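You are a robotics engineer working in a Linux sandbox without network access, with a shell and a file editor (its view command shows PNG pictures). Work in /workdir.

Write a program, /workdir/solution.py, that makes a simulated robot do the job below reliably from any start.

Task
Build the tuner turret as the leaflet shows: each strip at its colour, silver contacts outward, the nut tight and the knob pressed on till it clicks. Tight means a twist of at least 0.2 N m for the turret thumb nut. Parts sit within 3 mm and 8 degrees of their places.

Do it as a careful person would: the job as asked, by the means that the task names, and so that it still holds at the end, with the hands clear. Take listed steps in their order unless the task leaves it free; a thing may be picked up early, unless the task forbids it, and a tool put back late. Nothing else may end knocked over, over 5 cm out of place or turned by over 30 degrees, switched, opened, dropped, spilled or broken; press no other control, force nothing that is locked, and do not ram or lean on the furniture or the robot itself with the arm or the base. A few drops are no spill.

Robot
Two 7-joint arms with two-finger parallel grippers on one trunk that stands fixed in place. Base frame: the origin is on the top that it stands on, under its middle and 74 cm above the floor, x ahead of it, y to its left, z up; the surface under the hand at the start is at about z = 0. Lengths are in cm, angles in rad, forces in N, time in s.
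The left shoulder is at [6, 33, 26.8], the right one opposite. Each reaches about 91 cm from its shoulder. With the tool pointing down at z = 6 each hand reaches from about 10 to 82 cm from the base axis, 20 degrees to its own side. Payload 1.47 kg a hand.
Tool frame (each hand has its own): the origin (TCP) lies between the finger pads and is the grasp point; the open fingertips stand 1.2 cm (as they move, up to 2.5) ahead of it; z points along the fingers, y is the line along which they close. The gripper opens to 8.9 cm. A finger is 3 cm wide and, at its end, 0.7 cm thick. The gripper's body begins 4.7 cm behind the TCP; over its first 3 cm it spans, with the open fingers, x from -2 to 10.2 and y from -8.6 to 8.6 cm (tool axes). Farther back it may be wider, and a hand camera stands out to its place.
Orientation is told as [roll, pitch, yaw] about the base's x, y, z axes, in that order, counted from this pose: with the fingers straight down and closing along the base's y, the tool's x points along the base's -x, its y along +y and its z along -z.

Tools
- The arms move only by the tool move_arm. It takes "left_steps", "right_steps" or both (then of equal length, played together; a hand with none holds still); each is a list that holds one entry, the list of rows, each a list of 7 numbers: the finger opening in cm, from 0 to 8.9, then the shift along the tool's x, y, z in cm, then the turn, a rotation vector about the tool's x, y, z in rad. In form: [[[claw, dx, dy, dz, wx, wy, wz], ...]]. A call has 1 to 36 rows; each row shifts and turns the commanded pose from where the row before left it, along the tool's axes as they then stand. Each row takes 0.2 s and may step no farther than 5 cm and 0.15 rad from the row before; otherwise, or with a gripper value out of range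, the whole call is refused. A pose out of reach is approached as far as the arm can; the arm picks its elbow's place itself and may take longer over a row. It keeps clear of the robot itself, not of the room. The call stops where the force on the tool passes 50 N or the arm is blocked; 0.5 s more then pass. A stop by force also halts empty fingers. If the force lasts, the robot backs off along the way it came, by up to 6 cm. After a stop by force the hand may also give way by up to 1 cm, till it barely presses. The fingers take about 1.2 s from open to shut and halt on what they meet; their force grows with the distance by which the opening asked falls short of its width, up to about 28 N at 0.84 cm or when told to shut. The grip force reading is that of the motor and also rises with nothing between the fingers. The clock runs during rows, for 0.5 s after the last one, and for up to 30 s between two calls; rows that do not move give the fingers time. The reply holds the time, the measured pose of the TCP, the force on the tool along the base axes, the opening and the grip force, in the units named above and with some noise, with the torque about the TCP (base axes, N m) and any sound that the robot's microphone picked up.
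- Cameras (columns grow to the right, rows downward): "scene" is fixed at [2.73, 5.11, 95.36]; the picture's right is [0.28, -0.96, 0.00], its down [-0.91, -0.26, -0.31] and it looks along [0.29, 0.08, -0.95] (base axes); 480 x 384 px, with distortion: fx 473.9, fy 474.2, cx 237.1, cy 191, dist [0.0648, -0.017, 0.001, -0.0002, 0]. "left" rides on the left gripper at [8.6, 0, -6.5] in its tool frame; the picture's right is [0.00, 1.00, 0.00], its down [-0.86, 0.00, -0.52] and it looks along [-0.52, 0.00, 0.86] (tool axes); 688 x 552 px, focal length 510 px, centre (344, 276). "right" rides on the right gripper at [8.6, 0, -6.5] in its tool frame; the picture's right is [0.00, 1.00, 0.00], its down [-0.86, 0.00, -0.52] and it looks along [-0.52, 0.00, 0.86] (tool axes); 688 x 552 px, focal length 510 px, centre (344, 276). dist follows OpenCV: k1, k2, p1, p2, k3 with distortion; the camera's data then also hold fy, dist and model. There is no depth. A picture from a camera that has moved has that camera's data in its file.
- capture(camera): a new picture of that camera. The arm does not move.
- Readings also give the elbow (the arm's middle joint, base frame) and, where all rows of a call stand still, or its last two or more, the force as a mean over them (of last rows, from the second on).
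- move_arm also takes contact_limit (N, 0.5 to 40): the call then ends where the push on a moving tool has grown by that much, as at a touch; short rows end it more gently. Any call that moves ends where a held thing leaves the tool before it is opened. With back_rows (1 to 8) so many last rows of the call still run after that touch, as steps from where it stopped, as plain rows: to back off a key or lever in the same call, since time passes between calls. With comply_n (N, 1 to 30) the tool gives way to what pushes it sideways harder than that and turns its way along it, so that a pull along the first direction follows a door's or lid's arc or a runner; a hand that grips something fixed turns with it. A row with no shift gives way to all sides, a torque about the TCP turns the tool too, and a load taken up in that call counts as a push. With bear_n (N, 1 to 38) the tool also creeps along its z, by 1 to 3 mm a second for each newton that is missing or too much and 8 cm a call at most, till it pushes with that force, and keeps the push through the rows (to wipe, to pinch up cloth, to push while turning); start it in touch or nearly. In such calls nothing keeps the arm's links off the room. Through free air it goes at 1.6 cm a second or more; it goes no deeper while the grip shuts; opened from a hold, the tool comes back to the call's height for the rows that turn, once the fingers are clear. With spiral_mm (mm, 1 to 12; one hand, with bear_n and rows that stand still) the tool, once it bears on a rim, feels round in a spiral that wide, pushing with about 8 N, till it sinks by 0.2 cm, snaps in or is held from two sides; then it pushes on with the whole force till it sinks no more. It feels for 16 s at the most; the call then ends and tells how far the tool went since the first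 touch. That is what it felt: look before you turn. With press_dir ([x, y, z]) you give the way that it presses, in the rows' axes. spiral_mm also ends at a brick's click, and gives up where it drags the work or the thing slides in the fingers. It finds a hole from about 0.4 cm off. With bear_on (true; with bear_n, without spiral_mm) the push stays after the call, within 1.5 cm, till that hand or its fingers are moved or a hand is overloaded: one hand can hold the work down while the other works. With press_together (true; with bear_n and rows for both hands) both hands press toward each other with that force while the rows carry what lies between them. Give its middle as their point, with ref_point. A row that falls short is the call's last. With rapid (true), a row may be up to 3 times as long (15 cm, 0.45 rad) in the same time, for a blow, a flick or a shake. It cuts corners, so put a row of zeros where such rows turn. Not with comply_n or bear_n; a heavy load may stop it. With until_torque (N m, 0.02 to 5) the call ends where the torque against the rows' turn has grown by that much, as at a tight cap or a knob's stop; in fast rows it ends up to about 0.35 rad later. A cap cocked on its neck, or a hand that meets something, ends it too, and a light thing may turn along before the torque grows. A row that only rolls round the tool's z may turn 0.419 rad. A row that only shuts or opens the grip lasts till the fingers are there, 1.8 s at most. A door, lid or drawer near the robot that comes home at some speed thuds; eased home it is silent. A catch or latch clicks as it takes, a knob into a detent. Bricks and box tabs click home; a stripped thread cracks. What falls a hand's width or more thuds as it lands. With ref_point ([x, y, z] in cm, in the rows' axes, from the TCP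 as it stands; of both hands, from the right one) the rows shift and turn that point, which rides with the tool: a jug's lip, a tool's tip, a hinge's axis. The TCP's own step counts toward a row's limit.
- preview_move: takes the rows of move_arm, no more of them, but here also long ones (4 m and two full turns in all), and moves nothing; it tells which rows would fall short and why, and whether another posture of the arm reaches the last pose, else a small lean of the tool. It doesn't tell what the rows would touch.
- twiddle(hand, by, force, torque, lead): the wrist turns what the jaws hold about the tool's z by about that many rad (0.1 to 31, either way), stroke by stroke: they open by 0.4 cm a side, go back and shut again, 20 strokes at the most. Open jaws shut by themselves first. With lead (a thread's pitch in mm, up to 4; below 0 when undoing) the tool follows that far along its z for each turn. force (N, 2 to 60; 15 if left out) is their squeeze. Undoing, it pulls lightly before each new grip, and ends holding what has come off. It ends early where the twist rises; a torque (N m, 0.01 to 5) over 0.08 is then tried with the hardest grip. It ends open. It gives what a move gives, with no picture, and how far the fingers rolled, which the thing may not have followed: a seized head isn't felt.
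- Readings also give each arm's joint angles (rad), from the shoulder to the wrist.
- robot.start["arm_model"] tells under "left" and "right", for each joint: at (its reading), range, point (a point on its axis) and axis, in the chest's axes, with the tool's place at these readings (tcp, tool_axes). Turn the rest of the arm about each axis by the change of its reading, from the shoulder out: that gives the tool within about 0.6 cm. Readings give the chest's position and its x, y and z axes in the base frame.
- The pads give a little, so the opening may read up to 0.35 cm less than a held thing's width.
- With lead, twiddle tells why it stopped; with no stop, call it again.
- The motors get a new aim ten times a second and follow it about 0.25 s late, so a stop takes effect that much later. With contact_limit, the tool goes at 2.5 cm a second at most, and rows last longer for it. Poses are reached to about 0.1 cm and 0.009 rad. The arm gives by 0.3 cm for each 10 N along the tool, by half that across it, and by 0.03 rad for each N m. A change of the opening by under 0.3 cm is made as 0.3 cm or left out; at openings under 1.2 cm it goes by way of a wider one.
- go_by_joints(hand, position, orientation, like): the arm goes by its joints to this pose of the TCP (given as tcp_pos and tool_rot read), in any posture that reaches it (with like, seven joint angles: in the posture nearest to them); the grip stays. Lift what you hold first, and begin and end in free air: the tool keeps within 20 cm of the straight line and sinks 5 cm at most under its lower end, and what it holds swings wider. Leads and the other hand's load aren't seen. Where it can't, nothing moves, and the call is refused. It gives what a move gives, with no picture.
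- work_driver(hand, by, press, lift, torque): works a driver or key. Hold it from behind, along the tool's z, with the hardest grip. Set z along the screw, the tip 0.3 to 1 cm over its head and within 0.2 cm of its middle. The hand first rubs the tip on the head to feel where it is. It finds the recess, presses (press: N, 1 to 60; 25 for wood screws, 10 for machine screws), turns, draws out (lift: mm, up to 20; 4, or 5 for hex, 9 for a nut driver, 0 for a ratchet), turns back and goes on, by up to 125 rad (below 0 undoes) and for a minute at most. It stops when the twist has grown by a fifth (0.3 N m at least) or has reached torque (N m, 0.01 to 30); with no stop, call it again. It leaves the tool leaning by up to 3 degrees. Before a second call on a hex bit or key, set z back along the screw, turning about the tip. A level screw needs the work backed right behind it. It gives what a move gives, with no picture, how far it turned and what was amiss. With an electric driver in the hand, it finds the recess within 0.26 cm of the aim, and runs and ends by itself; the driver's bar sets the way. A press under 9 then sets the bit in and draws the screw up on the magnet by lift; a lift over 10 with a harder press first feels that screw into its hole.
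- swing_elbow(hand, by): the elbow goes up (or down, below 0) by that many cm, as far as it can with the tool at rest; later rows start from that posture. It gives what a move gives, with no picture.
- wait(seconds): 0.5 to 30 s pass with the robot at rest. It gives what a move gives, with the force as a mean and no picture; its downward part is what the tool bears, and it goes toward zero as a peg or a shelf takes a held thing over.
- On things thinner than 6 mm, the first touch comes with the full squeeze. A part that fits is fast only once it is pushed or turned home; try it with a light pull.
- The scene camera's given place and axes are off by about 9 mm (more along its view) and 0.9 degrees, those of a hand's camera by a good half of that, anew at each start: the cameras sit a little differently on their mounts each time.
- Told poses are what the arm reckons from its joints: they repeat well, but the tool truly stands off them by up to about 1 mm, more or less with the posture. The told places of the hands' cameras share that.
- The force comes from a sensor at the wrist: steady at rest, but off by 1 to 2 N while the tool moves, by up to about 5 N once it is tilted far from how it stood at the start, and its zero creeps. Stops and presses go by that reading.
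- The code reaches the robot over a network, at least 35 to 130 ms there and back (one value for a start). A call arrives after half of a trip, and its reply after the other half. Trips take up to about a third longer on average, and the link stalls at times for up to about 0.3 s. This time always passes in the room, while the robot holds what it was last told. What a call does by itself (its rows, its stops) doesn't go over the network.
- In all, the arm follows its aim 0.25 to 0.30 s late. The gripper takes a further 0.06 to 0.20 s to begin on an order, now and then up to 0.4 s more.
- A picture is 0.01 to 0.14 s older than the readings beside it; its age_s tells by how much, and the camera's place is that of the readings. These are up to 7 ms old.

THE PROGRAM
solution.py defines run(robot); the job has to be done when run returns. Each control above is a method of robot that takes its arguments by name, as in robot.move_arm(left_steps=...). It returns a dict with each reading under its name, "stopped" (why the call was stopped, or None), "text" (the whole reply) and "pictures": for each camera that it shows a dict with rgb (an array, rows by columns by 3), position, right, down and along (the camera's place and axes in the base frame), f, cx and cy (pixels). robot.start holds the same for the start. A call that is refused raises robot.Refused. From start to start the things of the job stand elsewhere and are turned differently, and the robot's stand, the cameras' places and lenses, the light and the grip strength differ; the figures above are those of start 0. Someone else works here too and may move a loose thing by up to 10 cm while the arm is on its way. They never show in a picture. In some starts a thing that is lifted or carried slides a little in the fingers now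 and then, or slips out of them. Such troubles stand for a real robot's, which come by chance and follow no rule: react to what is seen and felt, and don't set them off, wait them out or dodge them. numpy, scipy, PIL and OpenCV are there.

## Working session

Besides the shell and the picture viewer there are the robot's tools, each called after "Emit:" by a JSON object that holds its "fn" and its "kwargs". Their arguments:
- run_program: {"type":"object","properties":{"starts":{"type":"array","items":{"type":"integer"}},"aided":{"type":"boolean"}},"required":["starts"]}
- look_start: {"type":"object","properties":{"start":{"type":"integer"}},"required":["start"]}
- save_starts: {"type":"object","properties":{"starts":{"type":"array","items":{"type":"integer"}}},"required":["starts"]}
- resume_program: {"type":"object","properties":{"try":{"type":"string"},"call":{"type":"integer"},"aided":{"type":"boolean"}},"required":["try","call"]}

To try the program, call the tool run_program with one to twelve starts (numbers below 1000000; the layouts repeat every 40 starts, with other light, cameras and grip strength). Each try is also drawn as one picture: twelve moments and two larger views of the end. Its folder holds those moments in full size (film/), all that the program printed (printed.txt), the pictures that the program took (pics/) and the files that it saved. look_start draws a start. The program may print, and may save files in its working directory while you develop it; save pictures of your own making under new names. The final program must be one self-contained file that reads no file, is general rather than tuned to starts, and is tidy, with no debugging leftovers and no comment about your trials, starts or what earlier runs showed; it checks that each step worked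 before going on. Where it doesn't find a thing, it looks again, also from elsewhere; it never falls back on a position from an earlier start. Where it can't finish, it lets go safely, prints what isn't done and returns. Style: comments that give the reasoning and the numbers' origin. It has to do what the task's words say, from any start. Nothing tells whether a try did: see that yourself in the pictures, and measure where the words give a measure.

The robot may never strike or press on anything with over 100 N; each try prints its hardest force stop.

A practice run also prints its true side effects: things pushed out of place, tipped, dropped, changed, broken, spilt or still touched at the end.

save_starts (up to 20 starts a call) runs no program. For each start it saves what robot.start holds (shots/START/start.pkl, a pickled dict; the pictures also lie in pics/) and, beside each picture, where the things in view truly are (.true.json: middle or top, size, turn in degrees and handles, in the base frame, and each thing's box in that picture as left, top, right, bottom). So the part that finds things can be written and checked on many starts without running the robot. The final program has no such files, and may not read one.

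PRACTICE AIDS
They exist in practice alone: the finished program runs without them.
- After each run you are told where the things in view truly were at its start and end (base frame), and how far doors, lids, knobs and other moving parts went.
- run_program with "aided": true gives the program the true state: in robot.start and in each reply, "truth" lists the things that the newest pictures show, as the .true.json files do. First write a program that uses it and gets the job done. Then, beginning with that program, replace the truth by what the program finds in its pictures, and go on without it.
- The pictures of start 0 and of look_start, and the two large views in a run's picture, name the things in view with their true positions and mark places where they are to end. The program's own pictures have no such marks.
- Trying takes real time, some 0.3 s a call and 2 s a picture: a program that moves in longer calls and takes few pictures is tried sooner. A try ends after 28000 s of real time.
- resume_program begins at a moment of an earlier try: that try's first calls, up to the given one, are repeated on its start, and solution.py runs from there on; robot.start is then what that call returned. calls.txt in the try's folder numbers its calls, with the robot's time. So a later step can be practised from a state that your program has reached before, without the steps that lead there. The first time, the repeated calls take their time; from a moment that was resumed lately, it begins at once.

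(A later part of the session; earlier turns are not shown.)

```bash
cd /workdir; cat src/c_room.py src/d_view.py
```

```text
# ---------------------------------------------------------------------------------------------
# The room and the ways through it. The robot keeps clear of itself but not of the room, and its
# left elbow works a hand's width from a wall, so every posture and every way is checked here.
# ---------------------------------------------------------------------------------------------

MAST_BALLS = np.array(_balls(0, ((0, 0, 0), (0, 0, 2), 5.2), ((0, 0, 7), (0, 0, 7), 4.0),
                             ((-9, 0, 11), (3.5, 0, 11), 3.0), ((-1, 0, 14), (-16, 0, 72), 2.6),
                             ((-12, 0, 80), (-12, 0, 80), 10.0)))[:, 1:]
TRAVEL_FLOOR = 17.5         # between places all of the hand stays above the 16.2 cm spindle
# The back wall stands 66 cm or more ahead, and no work lies farther than 50 cm; nor any to the
# right of the right arm's elbow.
FARTHEST, RIGHTMOST = 61.0, -80.0
JOINT_WEIGHT = np.array([1.0, 1.0, 0.8, 0.8, 0.5, 0.5, 0.3])
# Under way the robot's elbow strays up to 0.1 rad from the plan; the first counts of Space.margins allow for that.
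UNDER_WAY = (2.5, 1.5, 0.0, 0.0, 1.0, 1.5, 1.5)
ROLLS = np.arange(-2.95, 2.95, 0.0125)


class Solid:
    """An upright box with rounded corners, from which the arms keep `gap` cm away.

    `lean` tips it backward by that much for each cm up."""

    def __init__(self, place, top, radius=0.0, half=(0.0, 0.0), yaw=0.0, lean=0.0, gap=0.3):
        self.place, self.top, self.radius, self.gap = at_height(place, 0), top, radius, gap
        self.half, self.axes, self.lean = np.array(half), turn(2, yaw), lean

    def distance(self, points):
        local = (points - self.place) @ self.axes
        local[..., 0] -= self.lean * local[..., 2]
        outside = np.abs(local[..., :2]) - self.half
        aside = norm(np.maximum(outside, 0)) + np.minimum(outside.max(-1), 0) - self.radius
        aside /= np.hypot(1, self.lean)
        above = local[..., 2] - self.top
        return np.where((aside > 0) & (above > 0), np.hypot(aside, above), np.maximum(aside, above))


def column_balls(hand):
    """The column that an arm stands on, its foot and the sockets at its back."""
    x, y, _ = SHOULDER[hand]
    return np.array(_balls(0, ((x, y, 3), (x, y, 11), 5.2), ((x, y, -3), (x, y, -3), 7.5),
                           ((x - 7, y, 4), (x - 7, y, 7), 3.5)))[:, 1:]


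def ball_gaps(centres, radii, others):
    """The least gap of each of n sets of balls to the fixed balls `others` (rows x, y, z, radius)."""
    square = (centres ** 2).sum(-1)[..., None] + (others[:, :3] ** 2).sum(-1) - 2 * centres @ others[:, :3].T
    return (np.sqrt(np.maximum(square, 0)) - radii[:, None] - others[:, 3]).min((1, 2))


class Space:
    """What one arm has to keep clear of while the other stands still."""

    def __init__(self, hand, tool_balls, other_balls, wall, solids):
        self.hand, self.tool_balls, self.wall, self.solids = hand, tool_balls, wall, solids
        self.other, self.column = other_balls, column_balls(hand)
        link = np.r_[ARM_BALLS[:, 0], np.full(len(tool_balls), 6)]
        self.pairs = np.nonzero((link[None] - link[:, None] >= 3) | ((link[:, None] == 4) & (link[None] == 6)))
        # The robot refuses to bring its wrist within about 3 cm of its own upper arm, and its hand within 2.
        self.pair_gaps = np.where(link[self.pairs[0]] < 3, np.where(link[self.pairs[1]] < 6, 3.5, 2.2), 1.0)

    def margins(self, q, low=False):
        """For n postures, what there is to spare on each count; below 0 means too close, 3 is ample.

        `low` is for the straight moves down to the work, where the fingers go between things."""
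        q = np.atleast_2d(q)
        centres, radii, link = arm_balls(self.hand, q, self.tool_balls)
        i, j = self.pairs
        outer = link >= 3
        bulky = outer & np.r_[np.ones(len(ARM_BALLS), bool), self.tool_balls[:, 2] < -3] if low else outer
        lowest = (centres[..., 2] - radii)[:, bulky].min(1)
        # The robot itself lifts an elbow that is less than about 16 cm over its shoulder.
        origins = link_frames(self.hand, q)[0] - SHOULDER[self.hand]
        elbow, line = origins[:, 3], origins[:, 4] / norm(origins[:, 4])[:, None]
        along = (elbow * line).sum(1)
        highest = along * line[:, 2] + np.sqrt(np.maximum(0, (norm(elbow) ** 2 - along ** 2) * (1 - line[:, 2] ** 2)))
        to_wall = self.wall - centres[..., 1] - radii
        counts = [to_wall[:, link < 5].min(1) - 3.0, to_wall[:, link >= 5].min(1) - 1.5,
                  (np.minimum(FARTHEST - centres[..., 0], centres[..., 1] - RIGHTMOST) - radii).min(1),
                  (norm(centres[:, i] - centres[:, j]) - radii[i] - radii[j] - self.pair_gaps).min(1),
                  ball_gaps(centres[:, outer], radii[outer], np.vstack([self.column, MAST_BALLS])) - 1.0,
                  ball_gaps(centres[:, ~outer], radii[~outer], MAST_BALLS) - 2.0,
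                  ball_gaps(centres, radii, self.other) - 2.5,
                  10 * (lowest - (1.0 if low else TRAVEL_FLOOR)),
                  15 * (np.minimum(q - JOINT_LOW, JOINT_HIGH - q).min(1) - 0.12),
                  15 * (2.6 - np.abs(q[:, 0] + q[:, 2])),       # the forearm never swings round behind the robot
                  elbow[:, 2] - np.minimum(16.0, highest - 2.0)]
        counts += [4 * ((s.distance(centres[:, bulky]) - radii[bulky]).min(1) - s.gap) for s in self.solids]
        return np.stack(counts, 1)

    def options(self, poses, roll=0.0):
        """Postures for the first of these tool poses from which the hand can go straight on to the
        others and there turn its last joint by `roll`, with the least margin that each meets."""
        q = postures(self.hand, *poses[0], ROLLS)
        q = q[link_frames(self.hand, q)[0][:, 3, 2] > 28] if len(q) else q
        if not len(q):
            return q, np.zeros(0)
        q = q[np.unique(np.round(q / 0.2), axis=0, return_index=True)[1]]
        spare = self.margins(q).min(1)
        q, spare = q[spare > -1], spare[spare > -1]
        now = q
        for place, R in poses[1:]:
            after = postures(self.hand, place, R, ROLLS)
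            if not len(after) or not len(q):
                return q[:0], spare[:0]
            # In move_arm the joints change as little as they can.
            change = norm(after[None] - now[:, None])
            now = after[change.argmin(1)]
            spare = np.minimum(spare, np.minimum(self.margins(now, low=True).min(1), 10 * (1.0 - change.min(1))))
        for angle in np.arange(roll, 0, -0.4) if len(q) else ():
            spare = np.minimum(spare, self.margins(now + angle * np.eye(7)[6], low=True).min(1))
        return q, spare

    def route(self, start, goal):
        """Postures that lead from start to goal by straight, clear lines of the joints, or None."""
        ends = self.margins([start, goal])
        wanted = np.r_[UNDER_WAY, np.zeros(ends.shape[1] - len(UNDER_WAY))]

        def reach(a, b):
            """The last clear posture on the line from a to b."""
            q = np.linspace(a, b, int(np.abs((b - a) * JOINT_WEIGHT).max() / 0.04) + 2)
            # From a tight end the room has to grow, by 2 cm for each rad.
            grown = ends + 2.0 * np.sign(wanted) * norm((q[:, None] - [start, goal]) * JOINT_WEIGHT)[..., None]
            clear = (self.margins(q) >= np.minimum(grown.min(1), wanted) - 0.15).all(1)
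            return b if clear.all() else q[max(0, clear.argmin() - 2)]

        if reach(start, goal) is goal:
            return [start, goal]
        rng = np.random.default_rng(int(1000 * abs(start.sum())))
        trees = [[[start]], [[goal]]]           # two random trees; each node is its way from the root

        def grow(tree, aim):
            way = min(tree, key=lambda w: norm((w[-1] - aim) * JOINT_WEIGHT))
            end = reach(way[-1], aim)
            if end is aim or norm(end - way[-1]) > 0.1:
                tree.append(way + [end])
                return tree[-1]
            return way

        for attempt in range(800):
            aim = start + (goal - start) * rng.uniform() + rng.normal(size=7) * min(1.5, 0.3 + attempt / 60)
            near, far = trees[attempt % 2], trees[1 - attempt % 2]
            first = grow(near, np.clip(aim, JOINT_LOW, JOINT_HIGH))
            second = grow(far, first[-1])
            if second[-1] is first[-1]:
                break
        else:
            return None
        way = first + second[-2::-1]
        way = way[::-1] if attempt % 2 else way
        for _ in range(40):                     # cut corners
            if len(way) < 3:
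                break
            i, j = np.sort(rng.choice(len(way) - 1, 2, replace=False))
            a, b = (way[k] + (way[k + 1] - way[k]) * rng.choice([0, rng.uniform(), 1]) for k in (i, j))
            if norm(b - a) > 0.05 and reach(a, b) is b:
                way = way[:i + 1] + [a, b] + way[j + 1:]
                way = [q for k, q in enumerate(way) if k == 0 or norm(q - way[k - 1]) > 1e-9]
        short = [way[0]]
        while short[-1] is not way[-1]:         # and drop the stops that aren't needed
            k = next(k for k, q in enumerate(way) if q is short[-1])
            short.append(next((q for q in way[:k + 1:-1] if reach(short[-1], q) is q), way[k + 1]))
        return short
# ---------------------------------------------------------------------------------------------
# Pictures from the hand cameras.
# ---------------------------------------------------------------------------------------------

CAMERA_PLACE = np.array([8.6, 0.0, -6.5])
CAMERA_TILT = np.arcsin(0.517)              # the camera looks this far in from the tool's z
CAMERA_AXES = turn(1, -CAMERA_TILT) @ turn(2, PI / 2)


BENCH = np.array([85.0, 100.0, 84.0])       # the bench's green, to which all pictures are balanced


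class Camera:
    """What has been learnt about one hand camera."""

    def __init__(self):
        self.mount = np.zeros(6)    # how far it sits off its told mounting: shift (tool axes), turn (its own)
        self.gain = np.ones(3)      # takes out its brightness and colour cast

    def balance(self, image):
        red, green, blue = image[::4, ::4].reshape(-1, 3).T + 3
        greenish = (np.abs(np.log(green * green / (red * blue)) - 0.36) < 0.12) & (green > np.maximum(red, 30))
        if greenish.mean() > 0.08:
            self.gain = BENCH / np.median(image[::4, ::4].reshape(-1, 3)[greenish], 0)
        return (image * self.gain).astype(np.float32)


class View:
    """One picture and the tool pose it was taken from. A better calibration improves it later on."""

    def __init__(self, picture, tool_place, lens, opening):
        self.image = lens.balance(cv2.GaussianBlur(picture["rgb"].astype(np.float32), (0, 0), 0.7))
        self.size = np.array(self.image.shape[1::-1])
        self.focal, self.centre = picture["f"], np.array([picture["cx"], picture["cy"]]) - 0.5
        told = Rotation.from_matrix(np.array([picture["right"], picture["down"], picture["along"]]).T)
        self.tool_place, self.tool_axes = np.array(tool_place, float), told.as_matrix() @ CAMERA_AXES.T
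        self.lens, self.opening = lens, opening

    @cached_property
    def tint(self):
        """log(green / red) and log(green / blue) of each pixel, which shadows leave as they are."""
        logs = np.log(cv2.GaussianBlur(self.image, (0, 0), 0.6) + 3)
        return logs[..., 1:2] - logs[..., ::2]

    @cached_property
    def bench(self):
        """1 where the bare bench shows, else 0."""
        off = self.tint - np.log(BENCH[1] / BENCH[::2]) + 0.006
        return ((np.abs(off.sum(-1)) < 0.13) & (np.abs(off[..., 0] - off[..., 1]) < 0.13)
                & (self.image[..., 1] > 28) & (self.image[..., 1] < 190)).astype(np.float32)

    @cached_property
    def fingers(self):
        """1 where the hand's own fingers fill the picture."""
        mask = np.zeros(self.image.shape[:2], np.uint8)
        w, tip = self.opening / 2, reach_of_tips(self.opening)
        # Half the width, outer side, rear and front of the pad, of its backing and of the knuckle.
        for half, outer, rear, front in ((1.55, 0.8, -5.6, 0.1), (0.9, 1.55, -6.0, -0.8), (1.6, 2.6, -7.0, -4.3)):
            for side in (1, -1):
                box = np.array([(x, side * (w + y), tip + z) for x in (-half, half)
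                                for y in (-0.03, outer) for z in (rear, front)])
                corners = self.pixels(self.tool_place + box @ self.tool_axes.T)
                cv2.fillConvexPoly(mask, cv2.convexHull(np.round(corners).astype(np.int32)), 1)
        # Before the calibration the fingers may show 30 pixels off.
        return cv2.dilate(mask, np.ones((5, 5) if self.lens.mount.any() else (61, 61), np.uint8))

    def camera(self):
        return (self.tool_place + self.tool_axes @ (CAMERA_PLACE + self.lens.mount[:3]),
                self.tool_axes @ CAMERA_AXES @ rotation(self.lens.mount[3:]))

    def pixels(self, points):
        place, axes = self.camera()
        local = (points - place) @ axes
        return self.centre + self.focal * local[..., :2] / np.maximum(local[..., 2:], 0.1)

    def points(self, pixels, z):
        """Where the rays through these pixels meet the level z."""
        place, axes = self.camera()
        flat = (np.asarray(pixels, float) - self.centre) / self.focal
        rays = np.concatenate([flat, np.ones(flat.shape[:-1] + (1,))], -1) @ axes.T
        return place + rays * (z - place[2]) / np.minimum(rays[..., 2:], -1e-3)

    def sample(self, pixels, image=None):
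        image = self.image if image is None else image
        flat = np.asarray(pixels, np.float32).reshape(-1, 2)
        padded = np.resize(flat, (len(flat) // 1000 + 1, 1000, 2))      # remap wants short sides
        values = cv2.remap(image, padded, None, cv2.INTER_LINEAR, borderMode=cv2.BORDER_REPLICATE)
        return values.reshape((-1,) + image.shape[2:])[:len(flat)].reshape(pixels.shape[:-1] + image.shape[2:])

    def shows(self, pixels):
        """Which of these pixels lie in the picture and beside the fingers."""
        return ((pixels > 3) & (pixels < self.size - 4)).all(-1) & (self.sample(pixels, self.fingers) == 0)

    def edges(self, pixels, normals, reach):
        """How far along each normal the likeliest edge lies, how strong it is and whether there is one."""
        steps = np.arange(-reach - 1, reach + 1.01, 0.5)
        across = pixels[:, None] + normals[:, None] * steps[:, None]
        sideways = normals[:, None, ::-1] * [-1, 1]
        profile = sum(self.sample(across + k * sideways) for k in (-1, 0, 1)) / 3
        slope, steps = norm(profile[:, 2:] - profile[:, :-2]), steps[1:-1]
        best = (slope * np.exp(-0.5 * (steps / reach) ** 2))[:, 1:-1].argmax(1) + 1
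        before, peak, after = (slope[np.arange(len(best)), best + k] for k in (-1, 0, 1))
        offset = steps[best] + 0.25 * (before - after) / np.minimum(before - 2 * peak + after, -1e-6)
        return offset, peak, (peak >= before) & (peak >= after) & (peak > 4)


def edge_pixels(view, points, tangents):
    pixels = view.pixels(points)
    along = view.pixels(points + 0.01 * tangents) - pixels
    return pixels, along[..., ::-1] * [1, -1] / (norm(along)[..., None] + 1e-12)


def fit(views, model, guess, reaches=(6, 4, 2.5, 2), doubt=None):
    """Adjusts a model's numbers till its edges lie on those in the pictures.

    model(numbers, view) gives edge points, their tangents and which of them nothing hides; `doubt`
    is how far each number may be from its guess. Returns the numbers and the share of the edge
    points in sight that were met to within a pixel."""
    guess = numbers = np.array(guess, float)
    for reach in reaches:
        marks, in_sight = [], 0
        for view in views:
            points, tangents, free = model(numbers, view)
            pixels, normals = edge_pixels(view, points, tangents)
            offset, _, found = view.edges(pixels, normals, reach)
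            free = free & view.shows(pixels)
            in_sight += free.sum()
            use = free & found
            marks.append((use, normals[use], (pixels + normals * offset[:, None])[use]))
        if sum(use.sum() for use, _, _ in marks) < 12:
            return numbers, 0.0

        def misses(trial):
            return np.concatenate([((view.pixels(model(trial, view)[0][use]) - marked) * normals).sum(1)
                                   for view, (use, normals, marked) in zip(views, marks)])

        def residuals(trial):
            miss, scale = misses(trial), max(0.4, reach / 5)
            soft = np.sign(miss) * scale * np.sqrt(np.log1p((miss / scale) ** 2))   # stray edges count little
            return soft if doubt is None else np.r_[soft, (trial - guess) / doubt]

        numbers = least_squares(residuals, numbers, x_scale="jac", max_nfev=8).x
    return numbers, (np.abs(misses(numbers)) < 1.0).sum() / in_sight


def sweep(view, points, tangents, shifts):
    """For each shift of these edge points, how well they lie on edges in the picture (0 to 1)."""
    pixels, normals = edge_pixels(view, points + shifts[:, None], tangents)
    slope = norm(view.sample(pixels + normals) - view.sample(pixels - normals))
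    shown = view.shows(pixels)
    return (shown * slope / (slope + 15)).sum(1) / np.maximum(shown.sum(1), 0.4 * len(points))


def grid(reach, step):
    """Shifts along the bench that fill a square."""
    ticks = np.arange(-round(reach / step), round(reach / step) + 1) * step
    return np.stack(np.broadcast_arrays(ticks[:, None], ticks[None], 0.0), -1)


def circle(radius, z, count, x=0.0):
    angles = np.arange(count) * 2 * PI / count
    out = np.c_[np.cos(angles), np.sin(angles), np.zeros(count)]
    return radius * out + [x, 0, z], np.cross(UP, out)


def line(start, end, count):
    start, end = np.array(start, float), np.array(end, float)
    share = (np.arange(count) + 1.0)[:, None] / (count + 1)
    return start + share * (end - start), np.tile((end - start) / norm(end - start), (count, 1))


def rectangle(x, y, z, half_x, half_y, count):
    corners = [(x + a * half_x, y + b * half_y, z) for a, b in ((-1, -1), (1, -1), (1, 1), (-1, 1))]
    return joined(*(line(corners[k - 1], corners[k], count) for k in range(4)))


def joined(*outlines):
    return tuple(np.vstack(arrays) for arrays in zip(*outlines))


def placed(outline, place, R):
    return outline[0] @ R.T + place, outline[1] @ R.T


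def hidden(points, eye, centre, cylinders):
    """Which points upright cylinders (radius, low, high) about `centre` hide from the eye."""
    ray = eye - points
    nearest = ((centre[:2] - points[..., :2]) * ray[..., :2]).sum(-1) / (norm(ray[..., :2]) ** 2 + 1e-9)
    result = np.zeros(points.shape[:-1], bool)
    for radius, low, high in cylinders:
        enter, leave = (np.clip((centre[2] + z - points[..., 2]) / ray[..., 2], 0, 1) for z in (low, high))
        closest = points[..., :2] + np.clip(nearest, enter, leave)[..., None] * ray[..., :2]
        result |= (leave > enter + 1e-4) & (norm(closest - centre[:2]) < radius)
    return result


def look_pose(target, distance, yaw, slant=0.0, spin=0.0):
    """The tool pose in which the camera looks at `target`, `slant` off the vertical toward `yaw`.

    `spin` turns the hand about the line of sight."""
    R = tool_axes(yaw, CAMERA_TILT - slant) @ rotation(spin * CAMERA_AXES[:, 2])
    return target - R @ (distance * CAMERA_AXES[:, 2] + CAMERA_PLACE), R


def find_wall(view):
    """The y at which the green bench meets the brown wall on its left, or None."""
    red, green = view.image[..., 0], view.image[..., 1]
    bench = cv2.erode((green > 1.06 * red).astype(np.uint8), np.ones((5, 5), np.uint8)) > 0
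    wood = cv2.blur((red > 1.2 * green).astype(np.float32), (15, 1)) > 0.9
    rows, columns = np.nonzero(bench[:, :-16] & ~bench[:, 1:-15] & wood[:, 16:])
    y = view.points(np.c_[columns + 2.5, rows], 0.0)[:, 1]
    y = y[(y > SHOULDER["left"][1] + 8) & (y < 120)]
    if len(y) < 60:
        return None
    support = (np.abs(y[:, None] - y[None]) < 1.0).sum(1)
    return float(np.median(y[np.abs(y - y[support.argmax()]) < 1.0])) if support.max() >= 60 else None
```

```bash
cd /workdir; cat src/e_find.py
```

```text
# ---------------------------------------------------------------------------------------------
# The things of the job and how they are found. Sizes were measured in close pictures.
# ---------------------------------------------------------------------------------------------

# Channels 2 to 13, as they follow each other clockwise round the drum.
COLOURS = {"red": (190, 45, 45), "orange": (225, 120, 35), "yellow": (225, 195, 45), "green": (45, 140, 65),
           "blue": (40, 85, 190), "purple": (115, 55, 165), "grey": (135, 140, 145), "white": (230, 230, 225),
           "brown": (105, 65, 40), "black": (30, 30, 32), "pink": (230, 130, 175), "teal": (35, 160, 160)}
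STRIPS = list(COLOURS)
SLOT_ANGLES = -np.arange(12) * PI / 6       # from the red slot, whose direction is the drum's yaw
DOTS, PATCHES = (2.2, 7.88), (5.6, 1.35)    # radius and height of the drum's two rings of colours
DRUM_TOP, SPINDLE_TOP = 7.85, 16.2
DRUM_BODY = [(4.55, 1.5, 7.6), (0.75, 7.9, 9.7), (0.48, 7.9, 16.3)]
_SECTOR = joined(circle(0.41, DOTS[1], 12, DOTS[0]), rectangle(PATCHES[0], 0, PATCHES[1], 0.805, 1.005, 3),
                 rectangle(3.51, 0, DRUM_TOP, 0.44, 0.64, 2))
DRUM_EDGES = joined(*(placed(_SECTOR, 0, R) for R in turn(2, SLOT_ANGLES)))

# The part of the bench that the arms can work on, as a map with squares of MAP_STEP.
MAP_STEP = 0.2
MAP = grid(64, MAP_STEP)[90:485] + [30, 18, 0]


def hue(rgb):
    """Two numbers for a colour's hue and strength; glare, which adds white, hardly turns them."""
    rgb = np.asarray(rgb, np.float32)
    red, green, blue = rgb[..., 0], rgb[..., 1], rgb[..., 2]
    return np.stack([red - green, 0.58 * (red + green) - 1.15 * blue], -1) / (rgb.mean(-1, keepdims=True) + 40)


def ring_scores(view, area, ring, yaws):
    """How well a ring of the twelve colours fits at each yaw and each square of a map."""
    radius, z = ring
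    pixels = view.pixels(area + z * UP)
    seen = cv2.blur(hue(view.sample(pixels)) * view.shows(pixels)[..., None], (3, 3))
    power = (seen ** 2).sum(-1)
    wanted = hue(list(COLOURS.values()))
    wanted = (wanted - wanted.mean(0)) / np.linalg.norm(wanted - wanted.mean(0))
    step, scores = area[1, 0, 0] - area[0, 0, 0], []
    for yaw in yaws:
        match, total = 0, 0.1
        for colour, angle in zip(wanted, yaw + SLOT_ANGLES):
            shift = tuple(-np.round(radius * heading(angle)[:2] / step).astype(int))
            match, total = match + np.roll(seen @ colour, shift, (0, 1)), total + np.roll(power, shift, (0, 1))
        scores.append(np.maximum(match / np.sqrt(total), 0))
    return np.array(scores, np.float32)


def find_drum(views):
    """The drum's rough place and yaw, or None. Both rings have to agree: the leaflet shows one, too."""
    yaws, total = np.arange(36) * PI / 18, 0
    for view in views:
        dots, patches = (np.array([cv2.dilate(s, np.ones((7, 7))) for s in ring_scores(view, MAP, ring, yaws)])
                         for ring in (DOTS, PATCHES))
        total = total + (dots * patches) ** 2
    total = np.array([cv2.blur(s, (7, 7)) for s in total])
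    k, i, j = np.unravel_index(total.argmax(), total.shape)
    log("drum score", total.max())
    return np.r_[MAP[i, j, :2], yaws[k]] if total.max() > 0.12 else None


def drum_model(drum, view, covered=False):
    """The drum's edges. Once it is `covered` by the strips' heads and the plate, only those on its base count."""
    centre = at_height(drum, 0)
    points, tangents = placed(DRUM_EDGES, centre, turn(2, drum[2]))
    return points, tangents, ~hidden(points, view.camera()[0], centre, DRUM_BODY + [(4.1, 7.8, 9.9)] * covered)


def calibrate(views, drum):
    """Finds how a hand's camera sits, and the drum's exact pose, from views all round the drum."""
    lens, doubt = views[0].lens, np.array([2, 2, 0.2, 0.5, 0.5, 0.5, 0.01, 0.01, 0.01])
    area, sightings = grid(9, 0.1) + at_height(drum, 0), []
    for view in views:
        for ring in (DOTS, PATCHES):
            scores = cv2.GaussianBlur(ring_scores(view, area, ring, [drum[2]])[0], (0, 0), 2)[65:-65, 65:-65]
            if scores.max() > 0.55:
                peak = scores > scores.max() - 0.05
                sightings.append((view, ring[1], view.pixels(area[65:-65, 65:-65][peak].mean(0) + ring[1] * UP)))

    def centre_misses(numbers):
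        lens.mount = numbers[3:]
        misses = [(view.pixels(at_height(numbers, z)) - pixel) / 2 for view, z, pixel in sightings]
        return np.concatenate(misses + [(numbers - np.r_[drum, np.zeros(6)]) / doubt])

    def model(numbers, view):
        lens.mount = numbers[3:]
        return drum_model(numbers, view)

    numbers = least_squares(centre_misses, np.r_[drum, np.zeros(6)], loss="soft_l1").x
    log("coarse calibration", len(sightings), numbers)
    # The centres say little of the yaw; the edges do, once it is within about two degrees.
    numbers[2] = max(drum[2] + np.arange(-8, 9) * 0.02, key=lambda yaw: sum(
        sweep(view, *model(np.r_[numbers[:2], yaw, numbers[3:]], view)[:2], np.zeros((1, 3)))[0] for view in views))
    numbers, support = fit(views, model, numbers, (8, 6, 4, 2.5, 2), doubt)
    lens.mount = numbers[3:]
    log("calibration", numbers.round(3).tolist(), support)
    return numbers[:3], support


def sight_drum(view, drum, covered):
    """The drum's x and y as this one view shows them, which differ from `drum` by the arm's own error,
    and whether it is still there. Where it is, over half of its edges are met; elsewhere a third at most."""
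    points, tangents, free = drum_model(drum, view, covered)
    if (free & view.shows(view.pixels(points))).sum() < 25:     # a hand that leans far looks past it
        return drum[:2], True
    shifts = grid(0.25, 0.05).reshape(-1, 3)
    guess = drum[:2] + shifts[sweep(view, points[free], tangents[free], shifts).argmax(), :2]
    place, support = fit([view], lambda xy, v: drum_model(np.r_[xy, drum[2]], v, covered), guess, (2.5, 2))
    log("drum seen", (place - drum[:2]).round(3), round(support, 2))
    return (place, True) if support > 0.42 else (drum[:2], False)


def trace_drum(views, near):
    """The exact pose of a drum that has been moved from `near`, by the colours on its base; or None."""
    area, yaws = grid(18, 0.2) + at_height(near, 0), np.arange(120) * PI / 60
    scores = sum(ring_scores(view, area, PATCHES, yaws) for view in views)
    k, i, j = np.unravel_index(scores.argmax(), scores.shape)
    # The colours give it to within 1 cm and 8 degrees, and the edges the rest.
    poses, shifts = [np.r_[area[i, j, :2], yaw] for yaw in yaws[k] + np.arange(-9, 10) * 0.02], grid(1.3, 0.1).reshape(-1, 3)
    scores = np.zeros((len(poses), len(shifts)))
    for (k, pose), view in product(enumerate(poses), views):
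        points, tangents, free = drum_model(pose, view, True)
        scores[k] += sweep(view, points[free], tangents[free], shifts)
    k, j = np.unravel_index(scores.argmax(), scores.shape)
    drum, support = fit(views, lambda pose, view: drum_model(pose, view, True), poses[k] + shifts[j], (3, 2.5, 2))
    log("drum traced", drum, support)
    return drum if support > 0.5 else None


def bench_map(views):
    """Which squares of the map some view shows as bare bench, and which as paper."""
    bare = paper = False
    for view in views:
        pixels = view.pixels(MAP)
        shown, colour = view.shows(pixels), view.sample(pixels)
        bare = bare | (shown & (view.sample(pixels, view.bench) > 0.5))
        paper = paper | (shown & (colour.min(-1) > 75) & (norm(hue(colour)) < 0.2))
    bare = cv2.medianBlur(bare.astype(np.uint8), 3) > 0
    return bare, paper & ~bare


def map_values(image, points):
    index = np.round((points[..., :2] - MAP[0, 0, :2]) / MAP_STEP).astype(int)
    return image[np.clip(index[..., 0], 0, image.shape[0] - 1), np.clip(index[..., 1], 0, image.shape[1] - 1)]


class Litter:
    """As a solid: all the small things on the bench, and whatever may lie where it wasn't seen to be bare."""

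    gap = 0.0

    def __init__(self, views):
        self.room = cv2.distanceTransform(bench_map(views)[0].astype(np.uint8), cv2.DIST_L2, 5) * MAP_STEP

    def distance(self, points):
        return np.hypot(map_values(self.room, points), np.maximum(points[..., 2] - 3.0, 0))


LEAFLET_TOP = 30.0          # they are 26.5 cm tall


def find_leaflets(bare, paper):
    """The leaflets that stand at the back of the bench, as solids, from their bottom edges."""
    paper, found = paper.copy(), []
    depth, along = np.arange(33, 62, 0.4), np.arange(-70, 70, 0.5)
    for _ in range(2):
        best = 0, None, None
        for yaw in np.arange(-0.6, 0.61, 0.02):
            R = turn(2, yaw)
            edge = np.stack(np.broadcast_arrays(depth[:, None], along[None], 0.0), -1) @ R.T + [0, 10, 0]
            hits = (map_values(bare, edge - 0.5 * R[:, 0]) & map_values(paper, edge + 0.5 * R[:, 0])
                    & ~map_values(bare, edge + 7 * R[:, 0]) & (edge[..., 0] > 32))
            k = hits.sum(1).argmax()
            if hits[k].sum() > best[0]:
                best = hits[k].sum(), yaw, edge[k], hits[k]
        if best[0] < (24 if not found else 8):
            break
        _, yaw, edge, hits = best
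        # It may go on wherever the bench behind that line wasn't seen to be bare.
        piece = np.cumsum(map_values(bare, edge + 1.5 * heading(yaw)))
        ends = edge[piece == np.bincount(piece[hits]).argmax()][[0, -1]]
        solid = Solid(ends.mean(0) + 15 * heading(yaw), LEAFLET_TOP, half=(15, norm(ends[1] - ends[0]) / 2 + 1), yaw=yaw,
                      lean=0.42, gap=1.0)
        if solid.half[1] >= 12:
            found.append(solid)
        paper &= solid.distance(MAP) > 2
    return found


# The strips stand in a block, 3 by 4. In their own frame x points to the contacts and z up.
BLOCK_TOP, BLOCK_HALF, HEAD_TOP = 3.0, (7.0, 7.8), 7.3
SOCKETS = np.array([(x, y, 0.0) for x in (-5, 0, 5) for y in (-6, -2, 2, 6)])


def find_block(views, wall, filled=slice(None), facing=None):
    """The block's place and yaw, or None: it is the one wooden thing on the bench. Its outline is the same
    either way round, so the yaw is the one nearest to `facing` if that is known."""
    best = None
    for view in views:
        pixels = view.pixels(MAP + BLOCK_TOP * UP)
        tint, light = view.sample(pixels, view.tint), view.sample(pixels)[..., 1]
        wood = view.shows(pixels) & (tint[..., 0] < -0.14) & (tint[..., 1] > 0.12) & (light > 30) & (MAP[..., 1] < wall - 2)
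        wood = cv2.morphologyEx(wood.astype(np.uint8), cv2.MORPH_OPEN, np.ones((3, 3)))
        wood = cv2.morphologyEx(wood, cv2.MORPH_CLOSE, np.ones((7, 7)))
        for contour in cv2.findContours(wood, cv2.RETR_EXTERNAL, cv2.CHAIN_APPROX_SIMPLE)[0]:
            (j, i), sides, angle = cv2.minAreaRect(contour)
            short, long = np.sort(sides) * MAP_STEP
            full = cv2.contourArea(contour) * MAP_STEP ** 2 / (short * long + 1e-6)
            misfit = abs(short - 2 * BLOCK_HALF[0]) + abs(long - 2 * BLOCK_HALF[1])
            if full > 0.8 and misfit < 4 and (best is None or misfit < best[0]):
                best = misfit, view, MAP[0, 0] + np.array([i, j, 0]) * MAP_STEP, -np.radians(angle)
    if best is None:
        return None
    _, view, centre, yaw = best
    if facing is None:
        return align_block(view, np.r_[centre[:2], yaw], (0, PI / 2))
    return align_block(view, np.r_[centre[:2], facing + wrap(yaw - facing, PI / 2)], filled=filled)


def block_edges(filled):
    heads = [rectangle(x, y, HEAD_TOP, 0.57, 0.57, 3) for x, y, _ in SOCKETS[filled]]
    return joined(rectangle(0, 0, BLOCK_TOP, *BLOCK_HALF, 14), *heads)


def align_block(view, block, turns=(0,), filled=slice(None)):
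    """The pose near `block` at which the block's rim and the strips' heads best meet the picture's edges."""
    edges, best = block_edges(filled), (0, block)
    for reach, step, yaws in ((1.5, 0.15, np.add.outer(turns, np.arange(-3, 4) * 0.02).ravel()),
                              (0.16, 0.04, np.arange(-3, 4) * 0.005)):
        start, shifts, best = best[1], grid(reach, step).reshape(-1, 3), (0, best[1])
        for yaw in yaws:
            scores = sweep(view, *placed(edges, at_height(start, 0), turn(2, start[2] + yaw)), shifts)
            if scores.max() > best[0]:
                best = scores.max(), start + shifts[scores.argmax()] + [0, 0, yaw]
    log("block score", best[0])
    return best[1]


def head_colours(view, block):
    """The colours of the twelve heads' tops, read round the printed numbers, in even light."""
    R, centre = turn(2, block[2]), at_height(block, 0)
    rim = (SOCKETS[:, None] + rectangle(0, 0, HEAD_TOP, 0.45, 0.45, 7)[0]) @ R.T + centre
    wood = (SOCKETS[:, None] + rectangle(0, 0, BLOCK_TOP, 1.6, 1.5, 7)[0]) @ R.T + centre
    light = np.median(view.sample(view.pixels(wood))[..., 1], 1)
    return np.median(view.sample(view.pixels(rim)), 1) * 100 / np.sqrt(light * np.median(light))[:, None]


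def copper(view, block):
    """How much redder than their heads the strips' shafts are on the side that this view shows."""
    R, centre = turn(2, block[2]), at_height(block, 0)
    side = np.sign((view.camera()[0] - centre) @ R[:, 0])
    shafts, heads = ((SOCKETS[:, None] + line((side * x, 0, low), (side * x, 0, high), 12)[0]) @ R.T + centre
                     for x, low, high in ((0.2, 3.2, 4.4), (0.6, 6.3, 7.1)))
    red = [hue(view.sample(view.pixels(points)).mean(1)).sum(-1) for points in (shafts, heads)]
    return side, np.maximum(red[0] - red[1], 0).mean()


def read_block(views, block):
    """From views of its front or back: the block's yaw toward the contacts, and the socket of each colour."""
    # The back of a strip shows its copper coil, with a redness of about 0.5; the front has about 0.1.
    if sum(side * (redness - 0.3) for side, redness in (copper(view, block) for view in views)) > 0:
        block = block + [0, 0, PI]
    wanted, costs = np.array(list(COLOURS.values()), float), 0
    for view in views:
        seen = head_colours(view, block)
        lightness = np.log(wanted.mean(1) + 30)[:, None] - np.log(seen.mean(1) + 30)
        costs = costs + norm(hue(wanted)[:, None] - hue(seen)) ** 2 + 0.5 * (lightness - lightness.mean()) ** 2
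    log("block", block, [np.round(copper(view, block), 2) for view in views], linear_sum_assignment(costs)[1])
    return block, linear_sum_assignment(costs)[1]


class Thing:
    """Something to be fitted. Its place is the middle of its underside."""

    def __init__(self, name, height, radius, width, tips, seat):
        self.name, self.height, self.radius = name, height, radius
        self.width = width      # across it where the fingers take it
        self.tips = tips        # height of the fingertips over its underside
        self.seat = seat        # height of its underside in the finished turret
        self.place, self.yaw = None, 0.0
        self.misses = []        # where it was looked for in vain


class Strip(Thing):
    def __init__(self, slot):
        super().__init__(STRIPS[slot] + " strip", 6.8, 0.6, 1.2, 5.75, 2.8)
        self.slot = slot


class Part(Thing):
    """A round part: upright cylinders (radius, low, high), the widest first, and the circles (radius, z) seen from above."""

    def __init__(self, name, colours, body, bore, circles, width, tips, seat):
        super().__init__(name, max(high for _, _, high in body), body[0][0], width, tips, seat)
        self.colours, self.body, self.bore, self.circles = colours, body, bore, circles
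        self.view = None        # the picture in which it was found


STEEL, BLUED, NYLON, BRASS = (170, 176, 182), (42, 44, 49), (205, 205, 205), (200, 180, 108)
PLATE = Part("retaining plate", [STEEL], [(3.0, 0, 0.2), (1.1, 0.2, 1.4)], 0.43, [(3.0, 0.2), (1.1, 1.4), (0.48, 1.4)], 2.15, 0.45, 9.7)
STAR = Part("detent star", [BLUED], [(2.0, 0, 0.25), (1.0, 0.25, 1.2)], 0.43, [(1.0, 1.2), (0.47, 1.2)], 1.85, 0.45, 11.0)
COLLAR = Part("nylon collar", [NYLON], [(0.8, 0, 1.0)], 0.43, [(0.8, 1.0), (0.44, 1.0)], 1.55, 0.25, 12.2)
NUT = Part("thumb nut", [BRASS], [(1.28, 0.3, 1.3), (0.8, 0, 0.3)], 0.4, [(1.28, 1.3), (0.44, 1.3)], 2.6, 0.5, 13.2)
KNOB = Part("knob", [COLOURS["black"], BRASS], [(1.9, 0, 0.2), (1.42, 0.2, 2.0)], 0.0, [(1.9, 0.1), (1.12, 2.0)], 2.9, 0.7, 14.8)
PARTS = [PLATE, STAR, COLLAR, NUT, KNOB]


def toothiness(view, place):
    """How strongly the outline round this place on the bench has the star's twelve teeth."""
    points = np.array([circle(radius, 0.15, 144)[0] for radius in (1.92, 2.0, 2.08)]) + place
    return abs(np.fft.rfft(view.sample(view.pixels(points), view.bench).mean(0))[12]) / 72


def match_part(view, part, place):
    """Slides the part's outline over the bench near `place`: the best score (up to 1) and where."""
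    step, centre = 0.07, at_height(place, 0)
    near, eye = grid(part.radius + 1.2, step) + centre, view.camera()[0]
    slack = 0.22 if part is STAR else 0.06 + norm(eye - centre) / view.focal / 2
    inner, outer, around = (hidden(near, eye, centre, [(r + more, low, high) for r, low, high in part.body])
                            for more in (-slack, slack, slack + 0.45))
    inner &= ~hidden(near, eye, centre, [(part.bore + 0.1, 0, part.height)]) if part.radius > 1 and part.bore else True
    rim = inner & ~hidden(near, eye, centre, [(r - slack - 0.3, low, high) for r, low, high in part.body])
    pixels = view.pixels(grid(part.radius + 1.9, step) + centre)
    bench = np.where(view.shows(pixels), view.sample(pixels, view.bench), 0.5).astype(np.float32)
    in_rim, in_core, beside = (cv2.matchTemplate(bench, np.float32(mask / max(mask.sum(), 1)), cv2.TM_CCORR)
                               for mask in (rim, inner, around & ~outer))
    scores = beside - in_rim - 2 * in_core * (part is not COLLAR)
    peak = np.argwhere(scores > scores.max() - 0.015).mean(0)
    place = centre[:2] + (peak - (np.array(scores.shape) - 1) / 2) * step
    score, toothed = scores.max(), toothiness(view, at_height(place, 0))
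    if part is STAR:
        score -= 2 * max(0, 0.3 - toothed)
    if part is KNOB:
        score -= 2 * max(0, toothed - 0.12)
    return score, place


def spot_part(view, part):
    """All that looks like this part in a view, as (score, place)."""
    pixels = view.pixels(MAP + 0.5 * UP)
    bench = np.where(view.shows(pixels), view.sample(pixels, view.bench), 0.5).astype(np.float32)
    radius = norm(grid(part.radius + 1.2, MAP_STEP))
    inside = (radius > part.bore) & (radius < part.radius)
    around = (radius > part.radius + 0.4) & (radius < part.radius + 1.2)
    scores = cv2.filter2D(bench, -1, around / around.sum() - inside / inside.sum())
    peaks = (scores > 0.42) & (scores == cv2.dilate(scores, np.ones((11, 11))))
    return [match_part(view, part, place) for place in MAP[peaks]]


def clutter(view, part, yaw):
    """The share of the ground under the fingers that isn't bare when they take a part at this yaw."""
    ground = grid(2.4, 0.3).reshape(-1, 3)
    ground = ground[np.abs(ground[:, 0]) < 1.9]
    ground[:, 1] += np.sign(ground[:, 1]) * part.width / 2
    ground = ground @ turn(2, yaw).T + part.place
    pixels = view.pixels(ground)
    itself = hidden(ground, view.camera()[0], part.place, [(r + 0.5, low, high) for r, low, high in part.body])
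    return np.mean(view.shows(pixels) & ~itself & (view.sample(pixels, view.bench) < 0.5))


def part_model(part, place, R, view):
    """The part's circles with its underside at `place` and its axes at R."""
    points, tangents = joined(*(circle(radius, z, 40) for radius, z in part.circles))
    free = ~hidden(points + 0.12 * UP, (view.camera()[0] - place) @ R, np.zeros(3), part.body)
    return (*placed((points, tangents), place, R), free)


def star_edges():
    out, along = circle(1.0, 0.0, 144)
    wave = np.arange(144)[:, None] * PI / 6
    radius, slope = 2.055 + 0.165 * np.cos(wave), -12 * 0.165 * np.sin(wave)
    return radius * out + 0.25 * UP, (radius * along + slope * out) / np.hypot(radius, slope)


def fit_star(view, near):
    """The star's x and y and the yaw of one tooth, and how well they are borne out. Only its edges
    count, for it shines brighter or darker than what is under it as the light falls."""
    edges, shifts, yaws = star_edges(), grid(0.2, 0.05).reshape(-1, 3), np.arange(20) * PI / 120
    scores = np.array([sweep(view, *placed(edges, near, turn(2, yaw)), shifts) for yaw in yaws])
    k, j = np.unravel_index(scores.argmax(), scores.shape)
    return fit([view], lambda pose, _: (*placed(edges, at_height(pose, near[2]), turn(2, pose[2])), True),
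               np.r_[(near + shifts[j])[:2], yaws[k]], (3, 2))


def fit_part(view, part, near):
    """Fits an upright part's edges at the height of `near`: its x and y, and how well they are borne out."""
    if part is STAR:
        pose, support = fit_star(view, near)
        return pose[:2], support
    return fit([view], lambda xy, v: part_model(part, at_height(xy, near[2]), np.eye(3), v), near[:2], (4, 2.5, 2))


def find_part(view, part, near):
    """A close look at a part on the bench: its place, or None if it isn't within 0.7 cm of `near`."""
    score, place = match_part(view, part, near)
    exact, support = fit_part(view, part, at_height(place, 0))
    log("part", part.name, exact, round(score, 2), round(support, 2))
    return at_height(exact if support > 0.3 else place, 0) if score > 0.55 or support > 0.7 else None


HEAD_EDGES = rectangle(0, 0, 6.65, 0.57, 0.57, 8)       # the top of a strip's head, where its chamfer ends


def find_head(view, near, yaw):
    """The place of an upright strip within 0.4 cm of `near`, or None."""
    # The lower edge of the head's side is part of the outline, or else the top's edges may be taken to lie there.
    x = 0.6 * np.sign((view.camera()[0] - near) @ heading(yaw))
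    edges, shifts = joined(HEAD_EDGES, line((x, -0.6, 5.35), (x, 0.6, 5.35), 8)), grid(0.4, 0.05).reshape(-1, 3)
    scores = sweep(view, *placed(edges, near, turn(2, yaw)), shifts) - norm(shifts) ** 2
    pose, support = fit([view], lambda p, _: (*placed(edges, at_height(p, near[2]), turn(2, p[2])), True),
                        np.r_[(near + shifts[scores.argmax()])[:2], yaw], (2.5, 2), np.array([1, 1, 0.02]))
    log("head", pose - np.r_[near[:2], yaw], round(scores.max(), 2), round(support, 2))
    return pose[:2] if scores.max() > 0.35 else None


def head_lift(view, seat, yaw):
    """How far above its seat a strip stands in its slot."""
    shifts = (np.arange(-0.3, 2.5, 0.05)[:, None, None, None] * UP + grid(0.05, 0.05)).reshape(-1, 3)
    return shifts[sweep(view, *placed(HEAD_EDGES, seat, turn(2, yaw)), shifts).argmax(), 2]
```

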